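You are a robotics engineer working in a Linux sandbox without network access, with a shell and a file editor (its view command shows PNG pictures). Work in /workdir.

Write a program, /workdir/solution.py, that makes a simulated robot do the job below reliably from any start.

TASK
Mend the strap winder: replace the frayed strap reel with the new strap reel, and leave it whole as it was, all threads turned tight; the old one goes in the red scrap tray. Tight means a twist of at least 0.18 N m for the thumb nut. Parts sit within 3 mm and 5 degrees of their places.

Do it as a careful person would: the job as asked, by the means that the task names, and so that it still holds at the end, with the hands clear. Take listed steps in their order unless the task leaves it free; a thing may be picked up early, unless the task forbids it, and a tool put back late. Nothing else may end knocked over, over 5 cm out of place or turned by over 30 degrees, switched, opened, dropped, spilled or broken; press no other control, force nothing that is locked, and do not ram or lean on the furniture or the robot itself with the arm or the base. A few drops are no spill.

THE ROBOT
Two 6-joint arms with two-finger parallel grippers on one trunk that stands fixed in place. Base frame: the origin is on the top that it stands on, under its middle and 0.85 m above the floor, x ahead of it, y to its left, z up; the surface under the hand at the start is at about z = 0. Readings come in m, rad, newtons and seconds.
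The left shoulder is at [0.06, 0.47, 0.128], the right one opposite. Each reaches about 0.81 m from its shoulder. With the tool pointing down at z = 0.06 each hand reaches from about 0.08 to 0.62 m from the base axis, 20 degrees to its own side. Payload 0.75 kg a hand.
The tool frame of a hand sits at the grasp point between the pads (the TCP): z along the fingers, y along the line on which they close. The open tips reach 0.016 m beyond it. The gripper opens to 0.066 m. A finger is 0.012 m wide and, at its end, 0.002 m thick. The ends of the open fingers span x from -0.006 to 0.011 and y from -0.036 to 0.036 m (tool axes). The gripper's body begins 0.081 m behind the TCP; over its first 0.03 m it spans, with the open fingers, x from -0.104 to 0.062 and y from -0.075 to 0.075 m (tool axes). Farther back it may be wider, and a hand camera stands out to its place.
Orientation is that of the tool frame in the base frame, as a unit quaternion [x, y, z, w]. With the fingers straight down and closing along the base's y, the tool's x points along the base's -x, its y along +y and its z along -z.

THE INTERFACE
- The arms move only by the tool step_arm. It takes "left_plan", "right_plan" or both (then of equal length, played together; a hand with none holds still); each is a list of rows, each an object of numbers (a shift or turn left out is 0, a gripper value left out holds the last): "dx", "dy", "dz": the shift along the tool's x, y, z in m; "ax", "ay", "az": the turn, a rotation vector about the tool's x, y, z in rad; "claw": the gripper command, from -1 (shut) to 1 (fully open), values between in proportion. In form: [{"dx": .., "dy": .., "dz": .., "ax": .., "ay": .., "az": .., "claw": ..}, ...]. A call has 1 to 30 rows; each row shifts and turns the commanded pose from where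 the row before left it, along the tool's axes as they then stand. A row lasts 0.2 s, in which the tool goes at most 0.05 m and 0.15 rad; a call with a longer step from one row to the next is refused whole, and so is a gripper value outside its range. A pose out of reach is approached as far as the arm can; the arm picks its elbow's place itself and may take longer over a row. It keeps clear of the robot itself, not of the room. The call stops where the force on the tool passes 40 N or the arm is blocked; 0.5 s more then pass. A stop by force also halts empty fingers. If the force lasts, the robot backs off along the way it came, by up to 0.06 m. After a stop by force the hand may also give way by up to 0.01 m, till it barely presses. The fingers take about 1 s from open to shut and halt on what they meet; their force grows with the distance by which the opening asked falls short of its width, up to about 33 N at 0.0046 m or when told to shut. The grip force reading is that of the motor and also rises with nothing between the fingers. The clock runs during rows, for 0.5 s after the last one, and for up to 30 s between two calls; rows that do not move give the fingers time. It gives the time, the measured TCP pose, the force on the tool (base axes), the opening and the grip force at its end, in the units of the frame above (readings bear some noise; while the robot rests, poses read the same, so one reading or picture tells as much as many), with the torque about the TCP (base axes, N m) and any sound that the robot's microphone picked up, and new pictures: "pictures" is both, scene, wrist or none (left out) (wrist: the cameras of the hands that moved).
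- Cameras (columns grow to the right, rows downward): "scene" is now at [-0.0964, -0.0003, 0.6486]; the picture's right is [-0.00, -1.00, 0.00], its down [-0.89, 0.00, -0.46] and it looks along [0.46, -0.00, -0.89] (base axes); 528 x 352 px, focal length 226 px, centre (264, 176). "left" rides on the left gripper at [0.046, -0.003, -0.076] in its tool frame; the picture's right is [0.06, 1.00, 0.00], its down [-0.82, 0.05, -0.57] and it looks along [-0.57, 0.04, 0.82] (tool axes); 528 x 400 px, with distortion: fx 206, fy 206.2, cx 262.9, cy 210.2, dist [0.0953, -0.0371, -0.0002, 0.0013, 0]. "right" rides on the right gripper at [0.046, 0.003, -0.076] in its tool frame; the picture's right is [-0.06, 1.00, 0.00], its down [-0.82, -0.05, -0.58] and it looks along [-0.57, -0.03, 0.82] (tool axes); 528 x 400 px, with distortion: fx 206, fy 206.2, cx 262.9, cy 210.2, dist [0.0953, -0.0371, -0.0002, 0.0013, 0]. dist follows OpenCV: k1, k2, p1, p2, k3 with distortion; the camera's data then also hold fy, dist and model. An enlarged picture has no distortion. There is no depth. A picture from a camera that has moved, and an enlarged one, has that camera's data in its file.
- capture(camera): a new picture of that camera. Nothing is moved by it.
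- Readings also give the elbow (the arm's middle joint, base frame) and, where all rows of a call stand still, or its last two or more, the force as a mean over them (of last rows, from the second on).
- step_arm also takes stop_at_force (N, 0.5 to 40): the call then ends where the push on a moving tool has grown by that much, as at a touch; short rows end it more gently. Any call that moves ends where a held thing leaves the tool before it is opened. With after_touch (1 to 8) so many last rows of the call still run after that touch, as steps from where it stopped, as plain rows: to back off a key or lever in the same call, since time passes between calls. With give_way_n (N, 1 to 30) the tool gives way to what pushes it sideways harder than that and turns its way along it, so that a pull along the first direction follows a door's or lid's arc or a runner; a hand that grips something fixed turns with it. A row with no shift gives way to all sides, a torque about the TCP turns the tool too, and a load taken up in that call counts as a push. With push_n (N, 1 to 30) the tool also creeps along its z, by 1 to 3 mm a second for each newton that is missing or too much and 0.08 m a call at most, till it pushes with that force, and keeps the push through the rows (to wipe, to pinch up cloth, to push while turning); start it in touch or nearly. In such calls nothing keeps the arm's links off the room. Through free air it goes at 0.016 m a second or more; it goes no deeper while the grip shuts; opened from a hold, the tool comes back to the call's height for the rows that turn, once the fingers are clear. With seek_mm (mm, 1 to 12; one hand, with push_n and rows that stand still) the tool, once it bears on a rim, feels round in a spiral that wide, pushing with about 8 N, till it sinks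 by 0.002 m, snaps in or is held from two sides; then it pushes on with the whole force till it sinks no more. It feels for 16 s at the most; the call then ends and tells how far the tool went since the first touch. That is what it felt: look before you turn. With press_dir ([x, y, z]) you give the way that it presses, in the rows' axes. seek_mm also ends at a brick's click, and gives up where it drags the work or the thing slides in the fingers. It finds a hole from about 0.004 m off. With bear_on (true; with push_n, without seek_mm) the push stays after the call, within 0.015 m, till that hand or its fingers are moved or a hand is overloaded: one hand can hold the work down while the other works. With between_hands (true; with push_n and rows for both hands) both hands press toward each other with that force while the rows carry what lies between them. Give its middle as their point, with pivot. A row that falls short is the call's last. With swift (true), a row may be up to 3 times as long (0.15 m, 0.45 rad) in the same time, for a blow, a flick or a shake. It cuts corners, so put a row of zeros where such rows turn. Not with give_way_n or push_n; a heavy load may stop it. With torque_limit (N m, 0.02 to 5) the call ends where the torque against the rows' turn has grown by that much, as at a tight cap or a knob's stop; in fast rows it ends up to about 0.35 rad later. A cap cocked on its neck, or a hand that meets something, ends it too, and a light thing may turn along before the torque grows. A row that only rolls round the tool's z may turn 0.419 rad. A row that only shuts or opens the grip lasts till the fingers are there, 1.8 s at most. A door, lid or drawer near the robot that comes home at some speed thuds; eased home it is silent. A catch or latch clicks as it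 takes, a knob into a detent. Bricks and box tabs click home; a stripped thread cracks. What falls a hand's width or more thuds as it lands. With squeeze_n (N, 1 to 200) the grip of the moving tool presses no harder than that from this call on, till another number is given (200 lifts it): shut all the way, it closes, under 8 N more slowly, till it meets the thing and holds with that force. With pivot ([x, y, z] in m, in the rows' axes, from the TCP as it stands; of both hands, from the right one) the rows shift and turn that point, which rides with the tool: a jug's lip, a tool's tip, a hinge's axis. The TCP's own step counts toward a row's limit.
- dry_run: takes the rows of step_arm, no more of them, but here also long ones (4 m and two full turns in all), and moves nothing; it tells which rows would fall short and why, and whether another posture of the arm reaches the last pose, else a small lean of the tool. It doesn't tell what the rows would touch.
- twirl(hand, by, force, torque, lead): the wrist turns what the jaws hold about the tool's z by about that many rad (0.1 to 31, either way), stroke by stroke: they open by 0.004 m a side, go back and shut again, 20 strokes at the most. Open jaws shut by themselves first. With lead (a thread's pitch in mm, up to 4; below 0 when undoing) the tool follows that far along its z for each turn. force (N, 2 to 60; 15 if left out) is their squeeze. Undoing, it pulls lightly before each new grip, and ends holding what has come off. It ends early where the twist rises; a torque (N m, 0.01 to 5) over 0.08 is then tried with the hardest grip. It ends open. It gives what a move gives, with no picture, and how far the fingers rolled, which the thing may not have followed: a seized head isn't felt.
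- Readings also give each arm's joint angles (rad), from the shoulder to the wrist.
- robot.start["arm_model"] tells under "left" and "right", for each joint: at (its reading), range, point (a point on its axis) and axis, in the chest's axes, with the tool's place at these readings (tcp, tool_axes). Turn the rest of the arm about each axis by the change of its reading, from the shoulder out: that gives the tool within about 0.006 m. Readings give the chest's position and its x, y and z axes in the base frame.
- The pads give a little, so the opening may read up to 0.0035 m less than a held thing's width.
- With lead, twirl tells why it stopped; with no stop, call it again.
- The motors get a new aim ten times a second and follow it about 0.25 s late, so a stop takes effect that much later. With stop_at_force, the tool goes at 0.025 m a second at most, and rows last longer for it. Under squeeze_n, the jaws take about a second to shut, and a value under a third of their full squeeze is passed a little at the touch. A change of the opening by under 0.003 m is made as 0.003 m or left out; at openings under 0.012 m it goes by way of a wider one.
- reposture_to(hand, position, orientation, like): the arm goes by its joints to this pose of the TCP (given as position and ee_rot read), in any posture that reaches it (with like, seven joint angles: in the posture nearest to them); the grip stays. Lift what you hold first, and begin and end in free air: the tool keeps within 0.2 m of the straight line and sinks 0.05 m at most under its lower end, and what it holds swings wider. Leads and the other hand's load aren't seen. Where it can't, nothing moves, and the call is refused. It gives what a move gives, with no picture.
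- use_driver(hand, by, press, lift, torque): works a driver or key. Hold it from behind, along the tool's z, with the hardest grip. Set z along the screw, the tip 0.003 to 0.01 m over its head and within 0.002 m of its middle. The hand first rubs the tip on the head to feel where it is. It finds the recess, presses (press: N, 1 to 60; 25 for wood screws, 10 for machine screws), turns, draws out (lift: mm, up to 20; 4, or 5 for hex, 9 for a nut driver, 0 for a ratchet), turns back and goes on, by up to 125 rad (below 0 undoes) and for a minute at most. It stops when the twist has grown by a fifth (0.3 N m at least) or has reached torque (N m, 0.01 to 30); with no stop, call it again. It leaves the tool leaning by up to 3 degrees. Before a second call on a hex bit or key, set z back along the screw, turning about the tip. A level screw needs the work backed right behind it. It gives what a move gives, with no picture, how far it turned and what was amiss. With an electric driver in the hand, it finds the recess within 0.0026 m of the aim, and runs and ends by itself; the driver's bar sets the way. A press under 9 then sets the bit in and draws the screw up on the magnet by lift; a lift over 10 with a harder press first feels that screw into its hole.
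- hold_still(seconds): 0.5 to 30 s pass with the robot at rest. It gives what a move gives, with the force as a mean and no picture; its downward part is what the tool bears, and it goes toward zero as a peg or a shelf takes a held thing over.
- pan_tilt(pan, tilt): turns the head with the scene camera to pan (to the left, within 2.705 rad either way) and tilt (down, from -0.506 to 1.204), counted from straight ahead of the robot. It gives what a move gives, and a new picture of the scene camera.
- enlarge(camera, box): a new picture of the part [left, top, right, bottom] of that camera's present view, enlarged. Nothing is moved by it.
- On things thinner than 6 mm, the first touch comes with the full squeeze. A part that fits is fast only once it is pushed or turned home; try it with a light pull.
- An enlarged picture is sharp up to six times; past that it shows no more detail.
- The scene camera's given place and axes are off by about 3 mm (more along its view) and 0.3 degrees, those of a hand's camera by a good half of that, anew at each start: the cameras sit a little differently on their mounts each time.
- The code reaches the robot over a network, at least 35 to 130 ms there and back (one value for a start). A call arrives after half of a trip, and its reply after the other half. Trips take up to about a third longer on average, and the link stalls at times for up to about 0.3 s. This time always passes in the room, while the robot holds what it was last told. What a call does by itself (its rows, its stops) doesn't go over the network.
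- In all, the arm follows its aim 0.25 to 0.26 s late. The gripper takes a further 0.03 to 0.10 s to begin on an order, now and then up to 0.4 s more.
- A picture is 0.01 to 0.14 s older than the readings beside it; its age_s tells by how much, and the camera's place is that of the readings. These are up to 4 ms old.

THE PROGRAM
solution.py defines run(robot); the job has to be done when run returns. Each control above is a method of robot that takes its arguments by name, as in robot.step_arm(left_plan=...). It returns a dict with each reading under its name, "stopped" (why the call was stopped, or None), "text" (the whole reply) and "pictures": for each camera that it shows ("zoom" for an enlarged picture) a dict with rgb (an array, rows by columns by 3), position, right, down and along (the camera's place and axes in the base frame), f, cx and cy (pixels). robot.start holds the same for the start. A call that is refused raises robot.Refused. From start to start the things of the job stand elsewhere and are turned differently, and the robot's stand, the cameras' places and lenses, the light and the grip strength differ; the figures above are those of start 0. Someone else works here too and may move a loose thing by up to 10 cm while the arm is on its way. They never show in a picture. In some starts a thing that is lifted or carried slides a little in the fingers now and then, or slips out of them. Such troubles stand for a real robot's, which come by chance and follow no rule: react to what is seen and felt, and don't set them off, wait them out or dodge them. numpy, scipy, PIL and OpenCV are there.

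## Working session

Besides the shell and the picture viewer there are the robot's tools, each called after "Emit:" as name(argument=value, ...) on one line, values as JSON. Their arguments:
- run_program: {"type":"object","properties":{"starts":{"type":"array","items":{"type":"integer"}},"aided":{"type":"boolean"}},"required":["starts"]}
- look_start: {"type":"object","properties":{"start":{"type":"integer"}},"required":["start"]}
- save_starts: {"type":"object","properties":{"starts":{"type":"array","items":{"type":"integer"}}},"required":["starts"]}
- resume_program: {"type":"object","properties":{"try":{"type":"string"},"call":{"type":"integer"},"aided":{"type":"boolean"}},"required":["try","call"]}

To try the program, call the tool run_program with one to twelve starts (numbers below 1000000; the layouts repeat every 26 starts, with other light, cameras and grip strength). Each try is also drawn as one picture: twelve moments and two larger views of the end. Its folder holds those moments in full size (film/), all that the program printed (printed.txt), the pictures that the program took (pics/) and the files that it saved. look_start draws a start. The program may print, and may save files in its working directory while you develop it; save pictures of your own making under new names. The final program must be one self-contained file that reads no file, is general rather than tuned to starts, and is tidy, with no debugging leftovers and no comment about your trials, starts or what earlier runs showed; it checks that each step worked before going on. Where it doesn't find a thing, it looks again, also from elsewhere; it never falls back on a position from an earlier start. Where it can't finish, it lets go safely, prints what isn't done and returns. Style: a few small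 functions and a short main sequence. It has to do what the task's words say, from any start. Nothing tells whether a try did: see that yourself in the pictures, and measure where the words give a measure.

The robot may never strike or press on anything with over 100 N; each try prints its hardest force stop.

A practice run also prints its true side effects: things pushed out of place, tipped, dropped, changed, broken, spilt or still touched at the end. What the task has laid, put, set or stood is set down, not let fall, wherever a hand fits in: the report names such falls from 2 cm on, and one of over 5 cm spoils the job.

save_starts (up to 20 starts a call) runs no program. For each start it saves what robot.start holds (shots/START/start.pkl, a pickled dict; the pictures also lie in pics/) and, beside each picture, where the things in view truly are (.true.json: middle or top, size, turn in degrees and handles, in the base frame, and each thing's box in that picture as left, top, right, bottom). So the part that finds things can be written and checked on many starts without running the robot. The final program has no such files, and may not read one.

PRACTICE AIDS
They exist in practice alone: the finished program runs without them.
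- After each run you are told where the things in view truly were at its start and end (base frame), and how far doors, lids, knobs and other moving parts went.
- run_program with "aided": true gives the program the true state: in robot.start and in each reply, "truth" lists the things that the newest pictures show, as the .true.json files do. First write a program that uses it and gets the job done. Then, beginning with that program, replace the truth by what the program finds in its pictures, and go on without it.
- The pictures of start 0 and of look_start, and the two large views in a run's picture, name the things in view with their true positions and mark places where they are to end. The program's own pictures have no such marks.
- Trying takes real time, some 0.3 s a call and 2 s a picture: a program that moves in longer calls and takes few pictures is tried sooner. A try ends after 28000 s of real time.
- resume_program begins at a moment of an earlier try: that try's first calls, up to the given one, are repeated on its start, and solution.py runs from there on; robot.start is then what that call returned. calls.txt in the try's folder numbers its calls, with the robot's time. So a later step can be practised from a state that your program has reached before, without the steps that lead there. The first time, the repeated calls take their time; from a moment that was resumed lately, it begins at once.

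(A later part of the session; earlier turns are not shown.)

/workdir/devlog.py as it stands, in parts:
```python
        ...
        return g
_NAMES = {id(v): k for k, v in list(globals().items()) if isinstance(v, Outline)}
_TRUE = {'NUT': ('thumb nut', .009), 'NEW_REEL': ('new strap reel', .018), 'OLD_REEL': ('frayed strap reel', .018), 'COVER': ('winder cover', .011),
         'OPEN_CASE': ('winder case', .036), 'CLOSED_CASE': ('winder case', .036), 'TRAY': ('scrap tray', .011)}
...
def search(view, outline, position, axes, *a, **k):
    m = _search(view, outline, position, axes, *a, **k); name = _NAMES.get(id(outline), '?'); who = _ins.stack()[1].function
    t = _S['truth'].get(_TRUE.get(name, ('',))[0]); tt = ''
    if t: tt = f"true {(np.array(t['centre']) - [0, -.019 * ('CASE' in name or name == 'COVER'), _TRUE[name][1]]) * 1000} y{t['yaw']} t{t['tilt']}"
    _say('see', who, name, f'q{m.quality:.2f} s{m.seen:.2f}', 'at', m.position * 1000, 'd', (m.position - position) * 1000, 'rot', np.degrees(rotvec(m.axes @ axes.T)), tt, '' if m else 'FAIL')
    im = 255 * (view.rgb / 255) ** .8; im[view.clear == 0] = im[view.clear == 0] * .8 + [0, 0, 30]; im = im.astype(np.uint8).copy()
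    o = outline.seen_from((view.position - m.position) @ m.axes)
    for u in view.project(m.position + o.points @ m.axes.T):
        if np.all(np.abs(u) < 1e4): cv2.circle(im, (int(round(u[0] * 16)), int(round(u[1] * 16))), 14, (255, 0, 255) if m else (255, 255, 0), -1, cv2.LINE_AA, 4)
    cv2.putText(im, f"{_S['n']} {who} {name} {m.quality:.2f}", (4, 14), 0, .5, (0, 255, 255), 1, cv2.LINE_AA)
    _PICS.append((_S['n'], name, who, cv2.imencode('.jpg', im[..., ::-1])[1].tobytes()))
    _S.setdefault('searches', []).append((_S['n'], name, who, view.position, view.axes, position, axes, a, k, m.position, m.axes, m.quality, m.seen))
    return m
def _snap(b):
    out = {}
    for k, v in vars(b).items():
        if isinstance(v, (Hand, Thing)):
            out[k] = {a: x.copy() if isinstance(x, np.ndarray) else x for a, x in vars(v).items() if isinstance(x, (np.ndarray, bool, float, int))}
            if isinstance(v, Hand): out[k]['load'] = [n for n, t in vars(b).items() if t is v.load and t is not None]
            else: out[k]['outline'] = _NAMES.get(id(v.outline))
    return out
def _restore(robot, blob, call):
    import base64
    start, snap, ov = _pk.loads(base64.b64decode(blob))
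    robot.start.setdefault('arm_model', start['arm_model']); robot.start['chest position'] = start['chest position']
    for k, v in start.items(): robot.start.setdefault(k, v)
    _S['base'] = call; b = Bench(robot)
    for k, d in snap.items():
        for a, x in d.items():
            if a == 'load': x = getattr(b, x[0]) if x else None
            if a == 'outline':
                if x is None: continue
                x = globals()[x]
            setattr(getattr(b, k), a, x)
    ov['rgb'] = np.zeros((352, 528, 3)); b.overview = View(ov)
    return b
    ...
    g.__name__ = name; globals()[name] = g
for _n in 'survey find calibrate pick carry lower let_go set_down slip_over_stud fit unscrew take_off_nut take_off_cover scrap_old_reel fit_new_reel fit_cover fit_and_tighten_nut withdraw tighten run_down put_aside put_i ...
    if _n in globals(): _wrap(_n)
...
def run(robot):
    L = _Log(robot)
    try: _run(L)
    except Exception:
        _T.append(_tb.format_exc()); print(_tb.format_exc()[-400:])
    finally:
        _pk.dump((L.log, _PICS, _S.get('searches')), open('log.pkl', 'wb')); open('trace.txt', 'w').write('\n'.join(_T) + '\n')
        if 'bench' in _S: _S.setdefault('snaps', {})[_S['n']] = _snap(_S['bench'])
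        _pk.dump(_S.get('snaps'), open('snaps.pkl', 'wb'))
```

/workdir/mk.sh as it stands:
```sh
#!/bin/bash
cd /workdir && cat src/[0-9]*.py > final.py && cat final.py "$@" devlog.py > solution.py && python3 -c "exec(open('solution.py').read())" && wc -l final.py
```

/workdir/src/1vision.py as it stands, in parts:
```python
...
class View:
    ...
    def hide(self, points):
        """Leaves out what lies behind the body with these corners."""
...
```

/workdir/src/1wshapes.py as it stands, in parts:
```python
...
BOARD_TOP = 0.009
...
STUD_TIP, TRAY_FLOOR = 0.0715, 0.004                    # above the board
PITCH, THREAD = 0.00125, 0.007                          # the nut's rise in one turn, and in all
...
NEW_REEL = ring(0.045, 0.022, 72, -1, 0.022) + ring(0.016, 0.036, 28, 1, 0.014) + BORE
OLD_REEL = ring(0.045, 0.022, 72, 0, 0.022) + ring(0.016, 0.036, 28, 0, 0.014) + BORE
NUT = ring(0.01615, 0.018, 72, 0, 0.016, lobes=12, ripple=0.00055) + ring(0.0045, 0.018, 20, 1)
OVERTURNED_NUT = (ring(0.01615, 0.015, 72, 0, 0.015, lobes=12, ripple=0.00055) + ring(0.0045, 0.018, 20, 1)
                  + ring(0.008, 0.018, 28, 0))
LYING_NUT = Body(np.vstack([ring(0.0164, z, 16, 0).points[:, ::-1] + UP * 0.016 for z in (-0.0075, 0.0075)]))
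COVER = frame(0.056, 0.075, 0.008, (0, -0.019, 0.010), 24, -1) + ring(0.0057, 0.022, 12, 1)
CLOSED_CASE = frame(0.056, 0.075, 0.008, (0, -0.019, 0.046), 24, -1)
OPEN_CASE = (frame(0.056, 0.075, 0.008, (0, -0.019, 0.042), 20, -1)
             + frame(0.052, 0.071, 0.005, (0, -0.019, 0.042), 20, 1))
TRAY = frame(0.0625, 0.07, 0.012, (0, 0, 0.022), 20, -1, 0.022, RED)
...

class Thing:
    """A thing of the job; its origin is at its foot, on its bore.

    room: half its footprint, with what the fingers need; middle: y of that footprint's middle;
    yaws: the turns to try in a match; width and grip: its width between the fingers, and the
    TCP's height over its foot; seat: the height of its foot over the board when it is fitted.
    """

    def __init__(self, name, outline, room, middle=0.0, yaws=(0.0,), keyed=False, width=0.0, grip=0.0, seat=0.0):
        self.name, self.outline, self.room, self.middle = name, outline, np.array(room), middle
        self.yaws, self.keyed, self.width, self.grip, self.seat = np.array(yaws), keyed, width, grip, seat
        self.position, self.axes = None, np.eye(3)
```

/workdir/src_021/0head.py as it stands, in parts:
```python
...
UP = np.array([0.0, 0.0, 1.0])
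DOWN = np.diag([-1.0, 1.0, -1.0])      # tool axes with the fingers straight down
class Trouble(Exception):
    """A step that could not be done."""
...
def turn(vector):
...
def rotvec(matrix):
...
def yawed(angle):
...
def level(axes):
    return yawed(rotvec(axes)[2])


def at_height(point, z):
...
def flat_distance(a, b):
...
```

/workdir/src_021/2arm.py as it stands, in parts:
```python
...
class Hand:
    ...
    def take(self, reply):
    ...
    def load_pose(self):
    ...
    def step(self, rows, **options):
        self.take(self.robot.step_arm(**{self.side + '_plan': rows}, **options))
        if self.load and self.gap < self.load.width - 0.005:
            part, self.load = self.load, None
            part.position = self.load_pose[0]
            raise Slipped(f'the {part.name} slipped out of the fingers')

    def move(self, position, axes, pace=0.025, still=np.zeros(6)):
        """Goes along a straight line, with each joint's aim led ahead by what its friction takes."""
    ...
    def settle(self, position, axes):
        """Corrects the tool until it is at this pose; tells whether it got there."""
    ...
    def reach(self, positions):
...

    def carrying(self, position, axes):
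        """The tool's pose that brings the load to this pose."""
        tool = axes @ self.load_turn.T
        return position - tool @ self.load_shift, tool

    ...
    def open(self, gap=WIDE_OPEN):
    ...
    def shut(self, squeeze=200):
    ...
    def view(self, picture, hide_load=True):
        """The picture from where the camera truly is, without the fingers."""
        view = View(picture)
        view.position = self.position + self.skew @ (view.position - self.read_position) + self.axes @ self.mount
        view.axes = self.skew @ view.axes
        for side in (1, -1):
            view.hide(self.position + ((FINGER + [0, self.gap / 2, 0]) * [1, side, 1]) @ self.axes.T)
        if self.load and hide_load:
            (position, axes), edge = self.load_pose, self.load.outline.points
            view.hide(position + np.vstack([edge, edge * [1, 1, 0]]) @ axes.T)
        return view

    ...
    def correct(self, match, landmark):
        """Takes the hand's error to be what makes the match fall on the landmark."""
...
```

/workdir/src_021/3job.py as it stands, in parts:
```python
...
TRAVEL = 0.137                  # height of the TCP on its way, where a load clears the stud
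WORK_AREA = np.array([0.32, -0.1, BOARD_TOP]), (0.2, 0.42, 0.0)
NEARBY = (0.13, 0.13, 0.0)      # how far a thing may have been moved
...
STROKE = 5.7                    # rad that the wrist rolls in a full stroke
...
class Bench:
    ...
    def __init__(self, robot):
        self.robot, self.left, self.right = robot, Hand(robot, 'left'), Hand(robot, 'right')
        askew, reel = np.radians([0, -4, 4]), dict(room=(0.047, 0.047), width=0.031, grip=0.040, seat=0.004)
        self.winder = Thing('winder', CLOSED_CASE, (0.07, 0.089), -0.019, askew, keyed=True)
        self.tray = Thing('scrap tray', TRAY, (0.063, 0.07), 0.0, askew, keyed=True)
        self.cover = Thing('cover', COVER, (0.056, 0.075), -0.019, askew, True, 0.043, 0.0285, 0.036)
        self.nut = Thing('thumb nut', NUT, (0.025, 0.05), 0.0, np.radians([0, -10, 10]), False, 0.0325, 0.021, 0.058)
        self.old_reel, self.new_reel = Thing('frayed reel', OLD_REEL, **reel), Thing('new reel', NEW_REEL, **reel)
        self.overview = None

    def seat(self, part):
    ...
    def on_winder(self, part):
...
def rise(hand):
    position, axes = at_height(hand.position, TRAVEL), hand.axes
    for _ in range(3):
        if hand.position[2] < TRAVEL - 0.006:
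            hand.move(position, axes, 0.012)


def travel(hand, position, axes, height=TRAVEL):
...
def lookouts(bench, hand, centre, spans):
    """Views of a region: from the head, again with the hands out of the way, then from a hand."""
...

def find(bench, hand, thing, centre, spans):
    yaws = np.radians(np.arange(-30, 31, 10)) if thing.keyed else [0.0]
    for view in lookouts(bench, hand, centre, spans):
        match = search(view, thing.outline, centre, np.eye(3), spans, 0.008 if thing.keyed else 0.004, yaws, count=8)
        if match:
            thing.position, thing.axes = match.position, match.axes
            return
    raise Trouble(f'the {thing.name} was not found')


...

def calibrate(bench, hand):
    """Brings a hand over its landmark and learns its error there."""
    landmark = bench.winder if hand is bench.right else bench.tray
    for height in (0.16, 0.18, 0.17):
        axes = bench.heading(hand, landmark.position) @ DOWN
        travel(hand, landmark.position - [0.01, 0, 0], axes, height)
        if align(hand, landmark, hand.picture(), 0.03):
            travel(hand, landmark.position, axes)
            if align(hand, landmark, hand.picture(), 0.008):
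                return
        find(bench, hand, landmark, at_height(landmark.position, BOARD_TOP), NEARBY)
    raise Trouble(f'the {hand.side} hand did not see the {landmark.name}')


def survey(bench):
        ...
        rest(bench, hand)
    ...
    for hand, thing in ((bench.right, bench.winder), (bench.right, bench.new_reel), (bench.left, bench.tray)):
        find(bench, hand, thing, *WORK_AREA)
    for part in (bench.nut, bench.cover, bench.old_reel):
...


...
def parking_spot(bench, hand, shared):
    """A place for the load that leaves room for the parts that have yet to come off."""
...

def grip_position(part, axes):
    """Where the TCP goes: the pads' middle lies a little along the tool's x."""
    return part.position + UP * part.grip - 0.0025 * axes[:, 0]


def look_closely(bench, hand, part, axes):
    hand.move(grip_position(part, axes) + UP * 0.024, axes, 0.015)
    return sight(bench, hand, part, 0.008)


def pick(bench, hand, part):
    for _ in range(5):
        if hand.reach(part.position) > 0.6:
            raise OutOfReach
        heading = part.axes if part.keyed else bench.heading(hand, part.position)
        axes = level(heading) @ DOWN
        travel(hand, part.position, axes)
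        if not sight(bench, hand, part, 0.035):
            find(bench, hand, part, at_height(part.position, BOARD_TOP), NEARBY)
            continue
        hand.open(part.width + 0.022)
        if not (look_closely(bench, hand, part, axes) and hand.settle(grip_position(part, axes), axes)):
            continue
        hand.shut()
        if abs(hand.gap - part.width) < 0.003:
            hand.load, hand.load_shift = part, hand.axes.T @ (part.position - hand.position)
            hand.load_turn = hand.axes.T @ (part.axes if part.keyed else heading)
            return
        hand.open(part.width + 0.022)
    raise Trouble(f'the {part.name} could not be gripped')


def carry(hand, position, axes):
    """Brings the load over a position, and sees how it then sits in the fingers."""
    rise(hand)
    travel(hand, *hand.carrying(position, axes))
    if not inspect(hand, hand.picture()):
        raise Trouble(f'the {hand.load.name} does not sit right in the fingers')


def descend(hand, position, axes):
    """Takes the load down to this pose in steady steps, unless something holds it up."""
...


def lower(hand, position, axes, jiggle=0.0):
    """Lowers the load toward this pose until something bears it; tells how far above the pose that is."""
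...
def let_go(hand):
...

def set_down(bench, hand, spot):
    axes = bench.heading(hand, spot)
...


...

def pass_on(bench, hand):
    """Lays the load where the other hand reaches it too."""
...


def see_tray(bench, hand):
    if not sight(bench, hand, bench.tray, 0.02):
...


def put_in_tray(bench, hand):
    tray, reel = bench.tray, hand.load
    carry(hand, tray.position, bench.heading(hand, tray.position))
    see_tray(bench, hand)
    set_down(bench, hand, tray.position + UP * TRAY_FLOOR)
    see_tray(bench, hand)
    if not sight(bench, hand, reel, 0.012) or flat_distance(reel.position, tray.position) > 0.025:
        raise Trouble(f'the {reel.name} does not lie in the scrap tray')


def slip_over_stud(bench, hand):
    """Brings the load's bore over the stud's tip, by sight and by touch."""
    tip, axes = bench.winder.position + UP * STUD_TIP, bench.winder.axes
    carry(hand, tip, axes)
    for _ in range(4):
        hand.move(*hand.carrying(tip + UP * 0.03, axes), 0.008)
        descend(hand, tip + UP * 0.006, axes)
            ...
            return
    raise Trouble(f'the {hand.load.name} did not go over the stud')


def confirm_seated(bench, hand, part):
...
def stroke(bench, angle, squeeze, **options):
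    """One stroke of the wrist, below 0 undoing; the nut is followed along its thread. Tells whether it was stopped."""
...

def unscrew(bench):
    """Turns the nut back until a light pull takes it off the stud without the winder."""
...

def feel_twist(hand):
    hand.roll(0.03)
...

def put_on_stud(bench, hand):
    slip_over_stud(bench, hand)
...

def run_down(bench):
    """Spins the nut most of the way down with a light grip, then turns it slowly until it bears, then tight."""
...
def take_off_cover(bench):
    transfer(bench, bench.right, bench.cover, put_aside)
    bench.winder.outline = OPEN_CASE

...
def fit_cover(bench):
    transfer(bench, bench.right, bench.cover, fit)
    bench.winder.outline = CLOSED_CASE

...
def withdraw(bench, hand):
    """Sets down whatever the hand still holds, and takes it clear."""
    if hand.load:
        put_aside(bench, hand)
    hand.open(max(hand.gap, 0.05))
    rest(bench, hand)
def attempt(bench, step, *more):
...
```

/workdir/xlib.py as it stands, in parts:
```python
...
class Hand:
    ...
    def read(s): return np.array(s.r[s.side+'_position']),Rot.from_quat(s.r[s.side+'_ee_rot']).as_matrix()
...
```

```bash
cd /workdir && python3 - <<'E'
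p='src/0head.py'; s=open(p).read()
s=s.replace("    return yawed(rotvec(axes)[2])","    return yawed(np.arctan2(axes[1, 0] - axes[0, 1], axes[0, 0] + axes[1, 1]))")
s=s.rstrip()+"\n\n\n"
open(p,'w').write(s)

p='src/1wshapes.py'; s=open(p).read()
a=s.index("class Thing:")
s=s[:a].replace("\n\n\nBORE","\n\nBORE")+'''class Posture:
    """One way in which a thing may lie.

    yaws: the turns (degrees) to try in a match; keyed: whether its turn matters; grip: the height
    of its handle's middle; bonus: what is added to the merit of its matches.
    """

    def __init__(self, outline, yaws=(0,), keyed=False, grip=0.0, bonus=0.0):
        self.outline, self.yaws, self.keyed, self.grip, self.bonus = outline, np.radians(yaws), keyed, grip, bonus

    def search(self, view, position, axes, spans, step, tilt, wide=False):
        yaws = np.union1d(self.yaws, np.radians(range(-30, 31, 10))) if wide and self.keyed else self.yaws
        match = search(view, self.outline, position, axes, spans, step, yaws, tilt, 8 if wide else 4)
        match.quality += self.bonus
        return match


class Thing:
    """A thing of the job; its origin is at its foot, on its bore.

    room: half its footprint, with what the fingers need; middle: y of that footprint's middle;
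    width: its width between the fingers; seat: the height of its foot over the board when it is
    fitted; slant: how far it may lie tilted after a fall.
    """

    def __init__(self, name, postures, room, middle=0.0, width=0.0, seat=0.0, slant=0.0):
        self.name, self.postures, self.room, self.middle = name, postures, np.array(room), middle
        self.width, self.seat, self.slant = width, seat, slant
        self.posture, self.position, self.axes, self.lost = postures[0], None, np.eye(3), False

    def seek(self, view, position, axes, *how, **options):
        """Looks for it in all its postures and takes over the best; tells whether it was seen."""
        matches = {posture: posture.search(view, position, axes, *how, **options) for posture in self.postures}
        posture, match = max(matches.items(), key=lambda item: item[1].merit)
        if match:
            self.posture, self.position, self.lost = posture, match.position, False
            self.axes = match.axes if self.slant else level(match.axes)
        return bool(match)

    def facing(self, heading, axes):
        """Its axes when seen with these; of a round thing's only the tilt counts, so it takes this heading."""
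        return axes if self.posture.keyed else turn(np.cross(heading[:, 2], axes[:, 2])) @ heading

    def bulk(self, position, axes):
        edge = self.posture.outline.points
        return position + np.vstack([edge, edge * [1, 1, 0]]) @ axes.T


'''
open(p,'w').write(s)

p='src/2arm.py'; s=open(p).read().lstrip('\n')
s=s.replace("            part.position = self.load_pose[0]\n","            (part.position, part.axes), part.lost = self.load_pose, True\n")
s=s.replace('''            (position, axes), edge = self.load_pose, self.load.outline.points
            view.hide(position + np.vstack([edge, edge * [1, 1, 0]]) @ axes.T)
''','''            view.hide(self.load.bulk(*self.load_pose))
''')
open(p,'w').write(s)

p='src/3job.py'; s=open(p).read()
def sub(a,b,new):
    global s
    i=s.index(a); j=s.index(b,i); s=s[:i]+new+s[j:]
def rep(a,b):
    global s
    assert a in s,a
    s=s.replace(a,b)
sub("        askew, reel =","        self.overview",'''        askew, lobes, reel = (0, -4, 4), (0, -10, 10), dict(room=(0.047, 0.047), width=0.031, seat=0.004, slant=0.42)
        self.winder = Thing('winder', [Posture(CLOSED_CASE, askew, True)], (0.07, 0.089), -0.019)
        self.tray = Thing('scrap tray', [Posture(TRAY, askew, True)], (0.063, 0.07))
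        self.cover = Thing('cover', [Posture(COVER, askew, True, 0.0165)], (0.056, 0.075), -0.019, 0.043, 0.036, 0.42)
        self.old_reel = Thing('frayed reel', [Posture(OLD_REEL, grip=0.028)], **reel)
        self.new_reel = Thing('new reel', [Posture(NEW_REEL, grip=0.028)], **reel)
        self.nut = Thing('thumb nut', [Posture(NUT, lobes, False, 0.009), Posture(OVERTURNED_NUT, lobes, False, 0.009, 0.08),
                                       Posture(LYING_NUT, range(-90, 90, 15), True, 0.016, -0.15)],
                         (0.025, 0.05), width=0.0325, seat=0.058)
''')
rep("    position, axes = at_height(hand.position, TRAVEL), hand.axes\n","    position, axes = at_height(hand.position, TRAVEL), level(hand.axes @ DOWN) @ DOWN\n")
sub("def find(","def calibrate",'''def without_reels(bench, thing, view):
    """Leaves out the other loose reels, which might be mistaken for the thing."""
    for reel in (bench.old_reel, bench.new_reel):
        if reel is not thing and reel.position is not None and not bench.on_winder(reel):
            view.hide(reel.bulk(reel.position, reel.axes))
    return view


def find(bench, hand, thing):
    """Finds a thing that lies flat: near where it was, else anywhere."""
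    regions = [WORK_AREA] if thing.position is None else [(at_height(thing.position, BOARD_TOP), NEARBY), WORK_AREA]
    for centre, spans in regions:
        for view in lookouts(bench, hand, centre, spans):
            step = 0.008 if thing.room[0] > 0.05 else 0.004
            if thing.seek(without_reels(bench, thing, view), centre, level(thing.axes), spans, step, 0.0, wide=True):
                return
    raise Trouble(f'the {thing.name} was not found')


def find_fallen(bench, hand, part):
    """Looks down for a part at any height and tilt, before it is looked for farther off."""
    hand.open()
    travel(hand, part.position, bench.heading(hand, part.position) @ DOWN, 0.2)
    view, centre = without_reels(bench, part, hand.view(hand.picture())), at_height(part.position, 0.04)
    if not part.seek(view, centre, level(part.axes), (0.05, 0.05, 0.04), 0.005, part.slant, wide=True):
        find(bench, hand, part)


def align(hand, landmark, picture, span=0.005):
    """Corrects the hand by where its camera sees the landmark."""
    match = landmark.posture.search(hand.view(picture), landmark.position, landmark.axes, (span, span, span / 2), span / 4, 2 * span)
    if match:
        hand.correct(match, landmark)
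    return bool(match)


def sight(bench, hand, thing, span):
    """Looks for a thing within span of where it is thought to be."""
    picture = hand.picture()
    if hand is bench.right and thing is not bench.cover and flat_distance(hand.position, bench.winder.position) < 0.02:
        align(hand, bench.winder, picture)
    return thing.seek(hand.view(picture), thing.position, thing.axes, (span, span, min(span, 0.011)), 0.0025, 0.02)


def inspect(hand, picture):
    """Sees how the load sits in the fingers."""
    position, axes = hand.load_pose
    match = hand.load.posture.search(hand.view(picture, hide_load=False), position, axes, [0.008] * 3, 0.002, 0.03)
    if match:
        hand.hold(hand.load, match.position, hand.load.facing(axes, match.axes))
    return bool(match)


''')
rep("find(bench, hand, landmark, at_height(landmark.position, BOARD_TOP), NEARBY)","find(bench, hand, landmark)")
rep("find(bench, hand, thing, *WORK_AREA)","find(bench, hand, thing)")
sub("def grip_position","def descend",'''def grip_position(part, axes):
    """Where the TCP goes: the handle is taken near the fingertips, in the middle of the pads."""
    return part.position + part.axes[:, 2] * part.posture.grip - axes @ [0.0025, 0.0, 0.012]


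def look_closely(bench, hand, part, axes):
    hand.move(grip_position(part, axes) - 0.024 * axes[:, 2], axes, 0.015)
    return sight(bench, hand, part, 0.008)


def grasp(bench, hand, part, heading, lean=0.0):
    """Takes a part that lies just below the hand; tells whether the fingers hold it."""
    def tool():
        return part.facing(heading, part.axes) @ turn([0.0, lean, 0.0]) @ DOWN

    hand.open(part.width + 0.022)
    if look_closely(bench, hand, part, tool()) and hand.settle(grip_position(part, tool()), tool()):
        hand.shut()
        if abs(hand.gap - part.width) < 0.003:
            hand.hold(part, part.position, part.facing(heading, part.axes))
            return True
        hand.open(part.width + 0.022)
    return False


def pick(bench, hand, part):
    for _ in range(5):
        if part.lost:
            find_fallen(bench, hand, part)
        if hand.reach(part.position) > 0.6:
            raise OutOfReach
        heading = bench.heading(hand, part.position)
        travel(hand, part.position, level(part.facing(heading, part.axes)) @ DOWN)
        part.lost = not sight(bench, hand, part, 0.035)
        if not part.lost and grasp(bench, hand, part, heading):
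            return
    raise Trouble(f'the {part.name} could not be gripped')


def carry(hand, position, axes):
    """Brings the load over a position; tells whether it was then seen in the fingers."""
    rise(hand)
    travel(hand, *hand.carrying(position, axes))
    return inspect(hand, hand.picture())


''')
sub("def set_down","def pass_on",'''def set_down(hand, spot, axes):
    hand.move(*hand.carrying(spot + UP * 0.04, axes), 0.012)
    if not any(lower(hand, spot, axes) < 0.006 for _ in range(2)):
        raise Trouble(f'something is in the way of the {hand.load.name}')
    let_go(hand)


def put_at(hand, spot, axes):
    carry(hand, spot, axes)
    set_down(hand, spot, axes)
    rise(hand)


def put_aside(bench, hand, shared=False):
    spot = parking_spot(bench, hand, shared)
    put_at(hand, spot, bench.heading(hand, spot))


''')
sub("def see_tray","def slip_over_stud",'''def put_in_tray(bench, hand):
    tray, reel = bench.tray, hand.load
    carry(hand, tray.position, bench.heading(hand, tray.position))
    if not sight(bench, hand, tray, 0.02):
        find(bench, hand, tray)
        raise Trouble('the scrap tray was not where it had been')
    set_down(hand, tray.position + UP * TRAY_FLOOR, bench.heading(hand, tray.position))
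    rise(hand)
    seen = sight(bench, hand, tray, 0.02) and sight(bench, hand, reel, 0.012)
    if not seen or flat_distance(reel.position, tray.position) > 0.025:
        raise Trouble(f'the {reel.name} does not lie in the scrap tray')


''')
rep('''    carry(hand, tip, axes)
    for _ in range(4):
''','''    for _ in range(3 if carry(hand, tip, axes) else 0):
''')
rep('''            return
    raise Trouble(f'the {hand.load.name} did not go over the stud')
''','''            return
    name = hand.load.name
    put_aside(bench, hand)
    raise Trouble(f'the {name} did not go over the stud and needs a new grip')
''')
sub("def unscrew","def feel_twist",'''def pull_off(bench):
    """Lifts the nut a little, and keeps it if the winder stays behind."""
    hand, nut = bench.right, bench.nut
    pick(bench, hand, nut)
    if bench.on_winder(nut):
        position, axes = hand.position, hand.axes
        for lift in (0.006, 0.012):
            hand.move(position + UP * lift, axes, 0.003)
        if not (align(hand, bench.winder, hand.picture()) and hand.load_pose[0][2] > bench.seat(nut)[2] + THREAD + 0.003):
            hand.move(hand.position - UP * 0.006, axes, 0.003)
            hand.open(nut.width + 0.018)


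def unscrew(bench):
    """Turns the nut back until a light pull takes it off the stud."""
    hand, nut = bench.right, bench.nut
    hand.open(nut.width + 0.018)
    for strokes in (7, 2, 2, 2):
        for _ in range(0 if nut.lost else strokes):
            stroke(bench, -STROKE, 200)
        if attempt(bench, pull_off) and hand.load:
            return
    raise Trouble('the thumb nut did not come off its thread')


''')
sub("def put_on_stud","def run_down",'''def tip_over(bench, hand):
    """Gives the fallen nut a quarter turn: it is taken with the fingers leaning one way, and set down the other way."""
    nut, heading = bench.nut, bench.winder.axes @ yawed(-0.55)
    spot = bench.winder.position + bench.winder.axes @ [-0.08, -0.19, 0.0]
    put_at(hand, spot, heading)
    if grasp(bench, hand, nut, heading, lean=0.44):
        tipped = heading @ turn([0.0, -1.4, 0.0])
        set_down(hand, spot + UP * 0.017 - tipped[:, 2] * nut.posture.grip, tipped)
        nut.position, nut.axes = spot, heading
        hand.move(hand.position - 0.04 * hand.axes[:, 2], hand.axes, 0.012)


def put_on_stud(bench, hand):
    nut = bench.nut
    for _ in range(6):
        if nut.posture.outline is NUT:
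            slip_over_stud(bench, hand)
            let_go(hand)
            nut.position, nut.axes = bench.seat(nut) + UP * THREAD, bench.winder.axes
            return
        tip_over(bench, hand)
        pick(bench, hand, nut)
    raise Trouble('the thumb nut could not be set upright')


''')
rep("bench.winder.outline = OPEN_CASE","bench.winder.posture.outline = OPEN_CASE")
rep("bench.winder.outline = CLOSED_CASE","bench.winder.posture.outline = CLOSED_CASE")
rep('''    if hand.load:
        put_aside(bench, hand)
''','''    if hand.load:
        attempt(bench, transfer, hand, hand.load, put_aside)
''')
open(p,'w').write(s)

p='src/2arm.py'; s=open(p).read()
rep('''    def carrying(self''','''    def hold(self, part, position, axes):
        self.load, self.load_shift, self.load_turn = part, self.axes.T @ (position - self.position), self.axes.T @ axes

    def carrying(self''')
open(p,'w').write(s)

p='devlog.py'; s=open(p).read()
rep("_TRUE = {","_TRUE = {'OVERTURNED_NUT': ('thumb nut', .009), 'LYING_NUT': ('thumb nut', .017), ")
rep("if isinstance(v, Outline)}","if isinstance(v, (Outline, Body))}")
rep("who = _ins.stack()[1].function","who = [f.function for f in _ins.stack(0)[1:6] if f.function not in ('search', 'seek', '<dictcomp>')][0]")
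rep("else: out[k]['outline'] = _NAMES.get(id(v.outline))","else: out[k]['outline'] = _NAMES.get(id(v.posture.outline))")
rep('''            if a == 'outline':
                if x is None: continue
                x = globals()[x]
''','''            if a == 'outline':
                t = getattr(b, k); t.posture = ([q for q in t.postures if q.outline is globals()[x]] or [t.posture])[0]; t.posture.outline = globals()[x]
            if a in ('outline', 'yaws', 'keyed', 'grip', 'room', 'width', 'seat', 'middle', 'slant'): continue
''')
rep("m.position, m.axes, m.quality, m.seen))","m.position, m.axes, m.quality, m.seen, t))\n    _S.setdefault('views', {})[_S['n'], who] = (cv2.imencode('.png', view.rgb.astype(np.uint8))[1].tobytes(), view.position, view.axes, view.focal, view.centre, view.dist, cv2.imencode('.png', view.clear)[1].tobytes())")
rep("(L.log, _PICS, _S.get('searches'))","(L.log, _PICS, _S.get('searches'), _S.get('views'))")
rep("'survey find ","'survey find_fallen tip_over pull_off find ")
open(p,'w').write(s)
E
./mk.sh && df -h . | tail -1 && python3 mkres.py 021_start37 227 && cat > e14.py <<'E'
def run(robot):
    b=_restore(robot,_BLOB,_CALL); H=b.right; H.take(robot.start); H.aim=H.angles.copy()
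    attempt(b,fit_and_tighten_nut); withdraw(b,H)
E
./mk.sh res.py e14.py
```

```text
1081 final.py
/dev/vda        252G  2.2G   80G   3% /
1081 final.py
```

Emit:
resume_program(try="021_start37", call=227, aided=true)

```text
start 37: the program ran to its end; ended at 1229 s after 595 calls; force stops 0; side effects: none; picture: runs/023_start37/film.png
truly, at the start (base frame, m): new strap reel middle [0.352, -0.299, 0.027], turned -165.0 degrees; winder cover middle [0.363, -0.03, 0.056], turned -90.0 degrees; thumb nut middle [0.363, -0.011, 0.076], turned -90.0 degrees; red scrap tray top [0.395, 0.17, 0.013], turned -90.0 degrees; stain spray trigger middle [0.503, 0.153, 0.183], turned to -0.0 degrees (shut 0.0, open 18.0); winder case middle [0.363, -0.03, 0.045], turned -90.0 degrees; scrap tray middle [0.395, 0.17, 0.02], turned -90.0 degrees; winder board middle [0.333, -0.03, 0.012], turned -90.0 degrees; stain spray middle [0.535, 0.158, 0.118], turned -170.0 degrees; soap flaker crank middle [0.293, -0.43, 0.098], turned to 0.0 degrees (shut 0.0, open 360.0); sprayer pump handle middle [0.63, 0.02, 0.241], slid to 0.0 (shut 0.0, open 0.09); sprayer trigger button middle [0.63, -0.038, 0.21], slid to -0.0 (shut 0.0, open 0.004); rechargeable battery middle [0.498, -0.22, 0.025], turned -90.0 degrees; rechargeable battery middle [0.498, -0.16, 0.025], turned -90.0 degrees; rechargeable battery middle [0.51, -0.19, 0.025], turned -90.0 degrees; pressure sprayer middle [0.63, 0.013, 0.105], turned 90.0 degrees
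truly, at the end (base frame, m): new strap reel middle [0.362, -0.012, 0.031], turned 111.0 degrees; winder cover middle [0.362, -0.031, 0.056], turned -90.0 degrees; thumb nut middle [0.362, -0.012, 0.076], turned 94.0 degrees; frayed strap reel middle [0.394, 0.17, 0.031], turned -90.0 degrees; red scrap tray top [0.395, 0.17, 0.013], turned -90.0 degrees; soap flaker crank middle [0.293, -0.43, 0.098], turned to 0.0 degrees (shut 0.0, open 360.0); grater drum middle [0.38, -0.43, 0.135], turned to 0.0 degrees (shut 0.0, open 360.0); flake drawer middle [0.371, -0.43, 0.027], slid to 0.0 (shut 0.0, open 0.08); scrubbing brush middle [0.27, 0.57, 0.019], turned -70.0 degrees; strap winder leaflet middle [0.474, 0.478, 0.133], turned -90.0 degrees; scrap tray middle [0.395, 0.17, 0.02], turned -90.0 degrees; stain spray trigger middle [0.503, 0.153, 0.183], turned to -0.0 degrees (shut 0.0, open 18.0); rechargeable battery middle [0.498, -0.22, 0.025], turned -90.0 degrees; rechargeable battery middle [0.51, -0.19, 0.025], turned -90.0 degrees; rechargeable battery middle [0.498, -0.16, 0.025], turned -90.0 degrees; winder case middle [0.362, -0.031, 0.045], turned -90.0 degrees
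truly, parts that move: stain spray trigger turns from 0 (shut) to 18 (open) degrees: -0 at the start, -0 to -0 on the way, -0 at the end; soap flaker crank turns from 0 (shut) to 360 (open) degrees: 0 at the start, 0 to 0 on the way, 0 at the end; sprayer pump handle slides from 0 (shut) to 90 (open) mm: 0 at the start, 0 to 0 on the way, 0 at the end; sprayer trigger button slides from 0 (shut) to 4 (open) mm: -0 at the start, -0 to -0 on the way, -0 at the end; flake drawer slides from 0 (shut) to 80 (open) mm: 0 at the start, 0 to 0 on the way, 0 at the end; charger lid turns from 0 (shut) to 100 (open) degrees: -0 at the start, -0 to -0 on the way, -0 at the end; fourth charger contact slides from 0 (shut) to 4 (open) mm: -0 at the start, -0 to -0 on the way, -0 at the end; first charger contact slides from 0 (shut) to 4 (open) mm: -0 at the start, -0 to -0 on the way, -0 at the end
Stopped: the thumb nut did not get tight.
Trying again: the thumb nut slipped out of the fingers.
```

```bash
cd /workdir && grep -v " mv \| roll " runs/023_start37/trace.txt | sed 's/  */ /g' | cut -c1-175 | head -62
```

```text
 0 349.8 fit_and_tighten_nut 
 0 349.8 pick right thumb nut
 230 353.6 see sight NUT q0.92 s1.00 at [ 364.9 -185.6 8.5] d [ 0.2 -0.6 2.2] rot [ 0.4 -0.1 13.7] true [ 362. -184. 9.] y44.0 t0 
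 230 353.6 see sight OVERTURNED_NUT q0.68 s1.00 at [ 364.6 -185.6 12.5] d [-0. -0.5 6.2] rot [ 0.5 -1.3 13.6] true [ 362. -184. 9.] y44.0 t0 
 230 353.6 see sight LYING_NUT q0.71 s1.00 at [ 378.9 -187.7 -18.3] d [ 14.2 -2.6 -24.6] rot [ 1.2 2. -44.3] true [ 362. -184. 1.] y44.0 t0 
 233 358.2 see sight NUT q0.01 s1.00 at [ 369.6 -183. 15.4] d [4.7 2.7 6.9] rot [-0.5 -0.4 0.5] true [ 310. -278. 9.] y-97.0 t180 FAIL
 233 358.2 see sight OVERTURNED_NUT q0.01 s1.00 at [ 360. -177.7 10.6] d [-4.9 8. 2.2] rot [ 0.1 -0.2 12.9] true [ 310. -278. 9.] y-97.0 t180 FAIL
 233 358.2 see sight LYING_NUT q0.01 s1.00 at [ 368. -177.7 19.8] d [ 3.1 7.9 11.3] rot [ 0.2 -0.2 40.1] true [ 310. -278. 1.] y-97.0 t180 FAIL
 236 361.8 see sight NUT q0.01 s1.00 at [ 397.3 -155.8 1.2] d [32.4 29.9 -7.3] rot [-0.4 -0.2 -9.3] true [ 310. -278. 9.] y-97.0 t180 FAIL
 236 361.8 see sight OVERTURNED_NUT q0.03 s1.00 at [ 345.4 -158.9 14.8] d [-19.5 26.7 6.3] rot [ 0.2 0.1 12.8] true [ 310. -278. 9.] y-97.0 t180 FAIL
 236 361.8 see sight LYING_NUT q0.04 s1.00 at [ 374.4 -151.1 19.6] d [ 9.5 34.5 11.1] rot [-0.2 0.2 38.2] true [ 310. -278. 1.] y-97.0 t180 FAIL
 236 361.8 find_fallen right thumb nut
 239 365.6 see find_fallen NUT q0.30 s1.00 at [ 324.8 -134.7 71.7] d [-40.1 50.9 31.7] rot [ 0. -0. 4.7] true [ 310. -278. 9.] y-97.0 t180 FAIL
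 239 365.6 see find_fallen OVERTURNED_NUT q0.31 s0.98 at [ 381.1 -130.6 61.7] d [16.2 55. 21.7] rot [-0. -0. -1.3] true [ 310. -278. 9.] y-97.0 t180 FAIL
 239 365.6 see find_fallen LYING_NUT q0.60 s1.00 at [ 339. -128.9 65.5] d [-25.9 56.8 25.5] rot [ 0. 0. 70.2] true [ 310. -278. 1.] y-97.0 t180 FAIL
 239 365.6 find right thumb nut
 240 365.6 see find NUT q0.87 s1.00 at [ 310.7 -282. 9. ] d [-54.2 -96.4 -0. ] rot [0. 0. 9.1] true [ 310. -278. 9.] y-97.0 t180 
 240 365.6 see find OVERTURNED_NUT q0.98 s1.00 at [ 312.1 -283. 9. ] d [-52.7 -97.4 0. ] rot [ 0. -0. 9.1] true [ 310. -278. 9.] y-97.0 t180 
 240 365.6 see find LYING_NUT q0.78 s1.00 at [ 306.7 -279.3 9. ] d [-58.2 -93.7 0. ] rot [ -0. 0. -47.7] true [ 310. -278. 1.] y-97.0 t180 
 242 373.3 see sight NUT q0.92 s1.00 at [ 313.7 -277.7 -1.2] d [ 1.5 5.3 -10.2] rot [-5.2 -1.9 -0.2] true [ 310. -278. 9.] y-97.0 t180 
 242 373.3 see sight OVERTURNED_NUT q0.96 s1.00 at [ 313.3 -277.9 5. ] d [ 1.2 5.1 -4. ] rot [-0.3 -1.4 0.3] true [ 310. -278. 9.] y-97.0 t180 
 242 373.3 see sight LYING_NUT q0.65 s1.00 at [ 327.2 -274. -5.2] d [ 15.1 9. -14.2] rot [ 3.7 -3.7 42.1] true [ 310. -278. 1.] y-97.0 t180 
 245 377.9 see sight NUT q0.95 s1.00 at [ 312.4 -279. 1.6] d [-0.9 -1. -3.4] rot [-7.7 -0.8 -0.7] true [ 310. -278. 9.] y-97.0 t180 
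 245 377.9 see sight OVERTURNED_NUT q0.86 s1.00 at [ 312.3 -278.6 5.9] d [-1. -0.7 0.9] rot [ 0.3 -0.7 -0.8] true [ 310. -278. 9.] y-97.0 t180 
 245 377.9 see sight LYING_NUT q0.76 s1.00 at [ 317.5 -287.2 0.1] d [ 4.2 -9.3 -4.9] rot [-10. -10.2 54.1] true [ 310. -278. 1.] y-97.0 t180 
 247 381.4 shut 0.0323 33.0 Mz 0.02 at [ 312.7 -275.6 22.9]
 247 381.4 slip_over_stud right
 247 381.4 carry right [365.9 -14.4 80.5] 
 250 388.2 see inspect NUT q0.96 s0.78 at [369.2 -13.9 114.4] d [-0.6 -0.6 1.3] rot [ -2.1 8.9 -12.6] true [366. -10. 118.] y167.0 t178 
 254 392.8 see inspect NUT q0.97 s0.79 at [366.5 -13.3 91.6] d [-0.4 0.3 -0.3] rot [-0.2 0.1 17.2] true [362. -10. 97.] y167.0 t170 
 254 392.8 see align CLOSED_CASE q0.94 s0.54 at [364.3 -14.7 7.4] d [-1.5 -0.3 -1.6] rot [0. 0.2 0.1] true [363. -12. 9.] y-90.0 t0 
 258 399.0 touch r (0.0,) at [368.2 -11.8 97.9] load [367.2 -11.1 77.2] F [0.4 0.7 7.9]
 259 402.0 touch r (0.002,) at [367. -13.5 97.3] load [366. -12.9 76.6] F [-0.7 -0.6 8.2]
 259 402.0 let_go right
 260 402.9 run_down 
 265 410.8 shut 0.0357 8.5 Mz 0.02 at [362.3 -14.8 97.4]
 266 411.9 calibrate right
 269 420.2 see align CLOSED_CASE q0.96 s0.88 at [367.5 -14.2 11.3] d [1.6 0.2 2.3] rot [ 0.2 -1.2 0.5] true [363. -12. 9.] y-90.0 t0 
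 271 421.4 see align CLOSED_CASE q1.00 s0.79 at [366.7 -14.2 8.3] d [ 0.8 0.2 -0.7] rot [-0.2 0.9 -0.2] true [363. -12. 9.] y-90.0 t0 
 272 421.4 see align CLOSED_CASE q1.00 s0.79 at [365.8 -14.4 9. ] d [-0. 0. 0.] rot [ 0. 0. -0.] true [363. -12. 9.] y-90.0 t0 
 272 421.4 see sight NUT q0.72 s1.00 at [366.4 -10.9 65.8] d [ 0.5 3.5 -8.2] rot [-0.1 -0.4 -9.6] true [360. -9. 76.] y171.0 t152 
 272 421.4 see sight OVERTURNED_NUT q0.75 s1.00 at [364.3 -10.9 78.3] d [-1.6 3.5 4.3] rot [ -1.9 -15.7 -10.3] true [360. -9. 76.] y171.0 t152 
 272 421.4 see sight LYING_NUT q0.72 s1.00 at [356.2 -11.7 64.4] d [-9.7 2.7 -9.6] rot [ 0. 36.6 2.1] true [360. -9. 68.] y171.0 t152 
 277 432.6 shut 0.03 7.9 Mz 0.06 at [364.3 -12.1 98.1]
 281 442.4 shut 0.0353 9.3 Mz -0.05 at [362.6 -12.1 97.2]
 287 455.6 shut 0.0327 8.0 Mz -0.07 at [363.4 -15.3 90.2]
 293 468.4 shut 0.0334 9.2 Mz -0.06 at [364.1 -13.5 91. ]
 297 478.2 shut 0.0334 9.5 Mz -0.03 at [363.6 -14. 91. ]
 302 487.8 shut 0.0327 33.1 Mz 0.06 at [362.1 -9.1 90. ]
 307 500.4 shut 0.0319 33.2 Mz 0.07 at [362.1 -9.8 88. ]
 311 511.5 shut 0.0327 32.9 Mz -0.05 at [361.4 -8.9 90.4]
 315 524.8 shut 0.0319 33.1 Mz -0.05 at [361.4 -9.3 90.1]
 320 539.2 shut 0.0327 33.3 Mz 0.01 at [361.7 -11.1 87.5]
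 325 555.6 shut 0.0319 33.2 Mz -0.05 at [361.9 -8.6 84.3]
 327 565.8 tighten 
 335 573.4 shut 0.0327 33.1 Mz -0.04 at [368.7 -9.6 83.7]
 361 593.4 -> 27.5
 365 598.5 shut 0.0319 33.1 Mz 0.01 at [362.5 -9.9 90.6]
 367 606.6 tighten 
 376 615.1 shut 0.0327 33.2 Mz 0.07 at [368.9 -9.7 84.8]
 402 635.2 -> 70.0
 406 640.5 shut 0.0319 32.8 Mz 0.02 at [361.8 -10.7 85.7]
```

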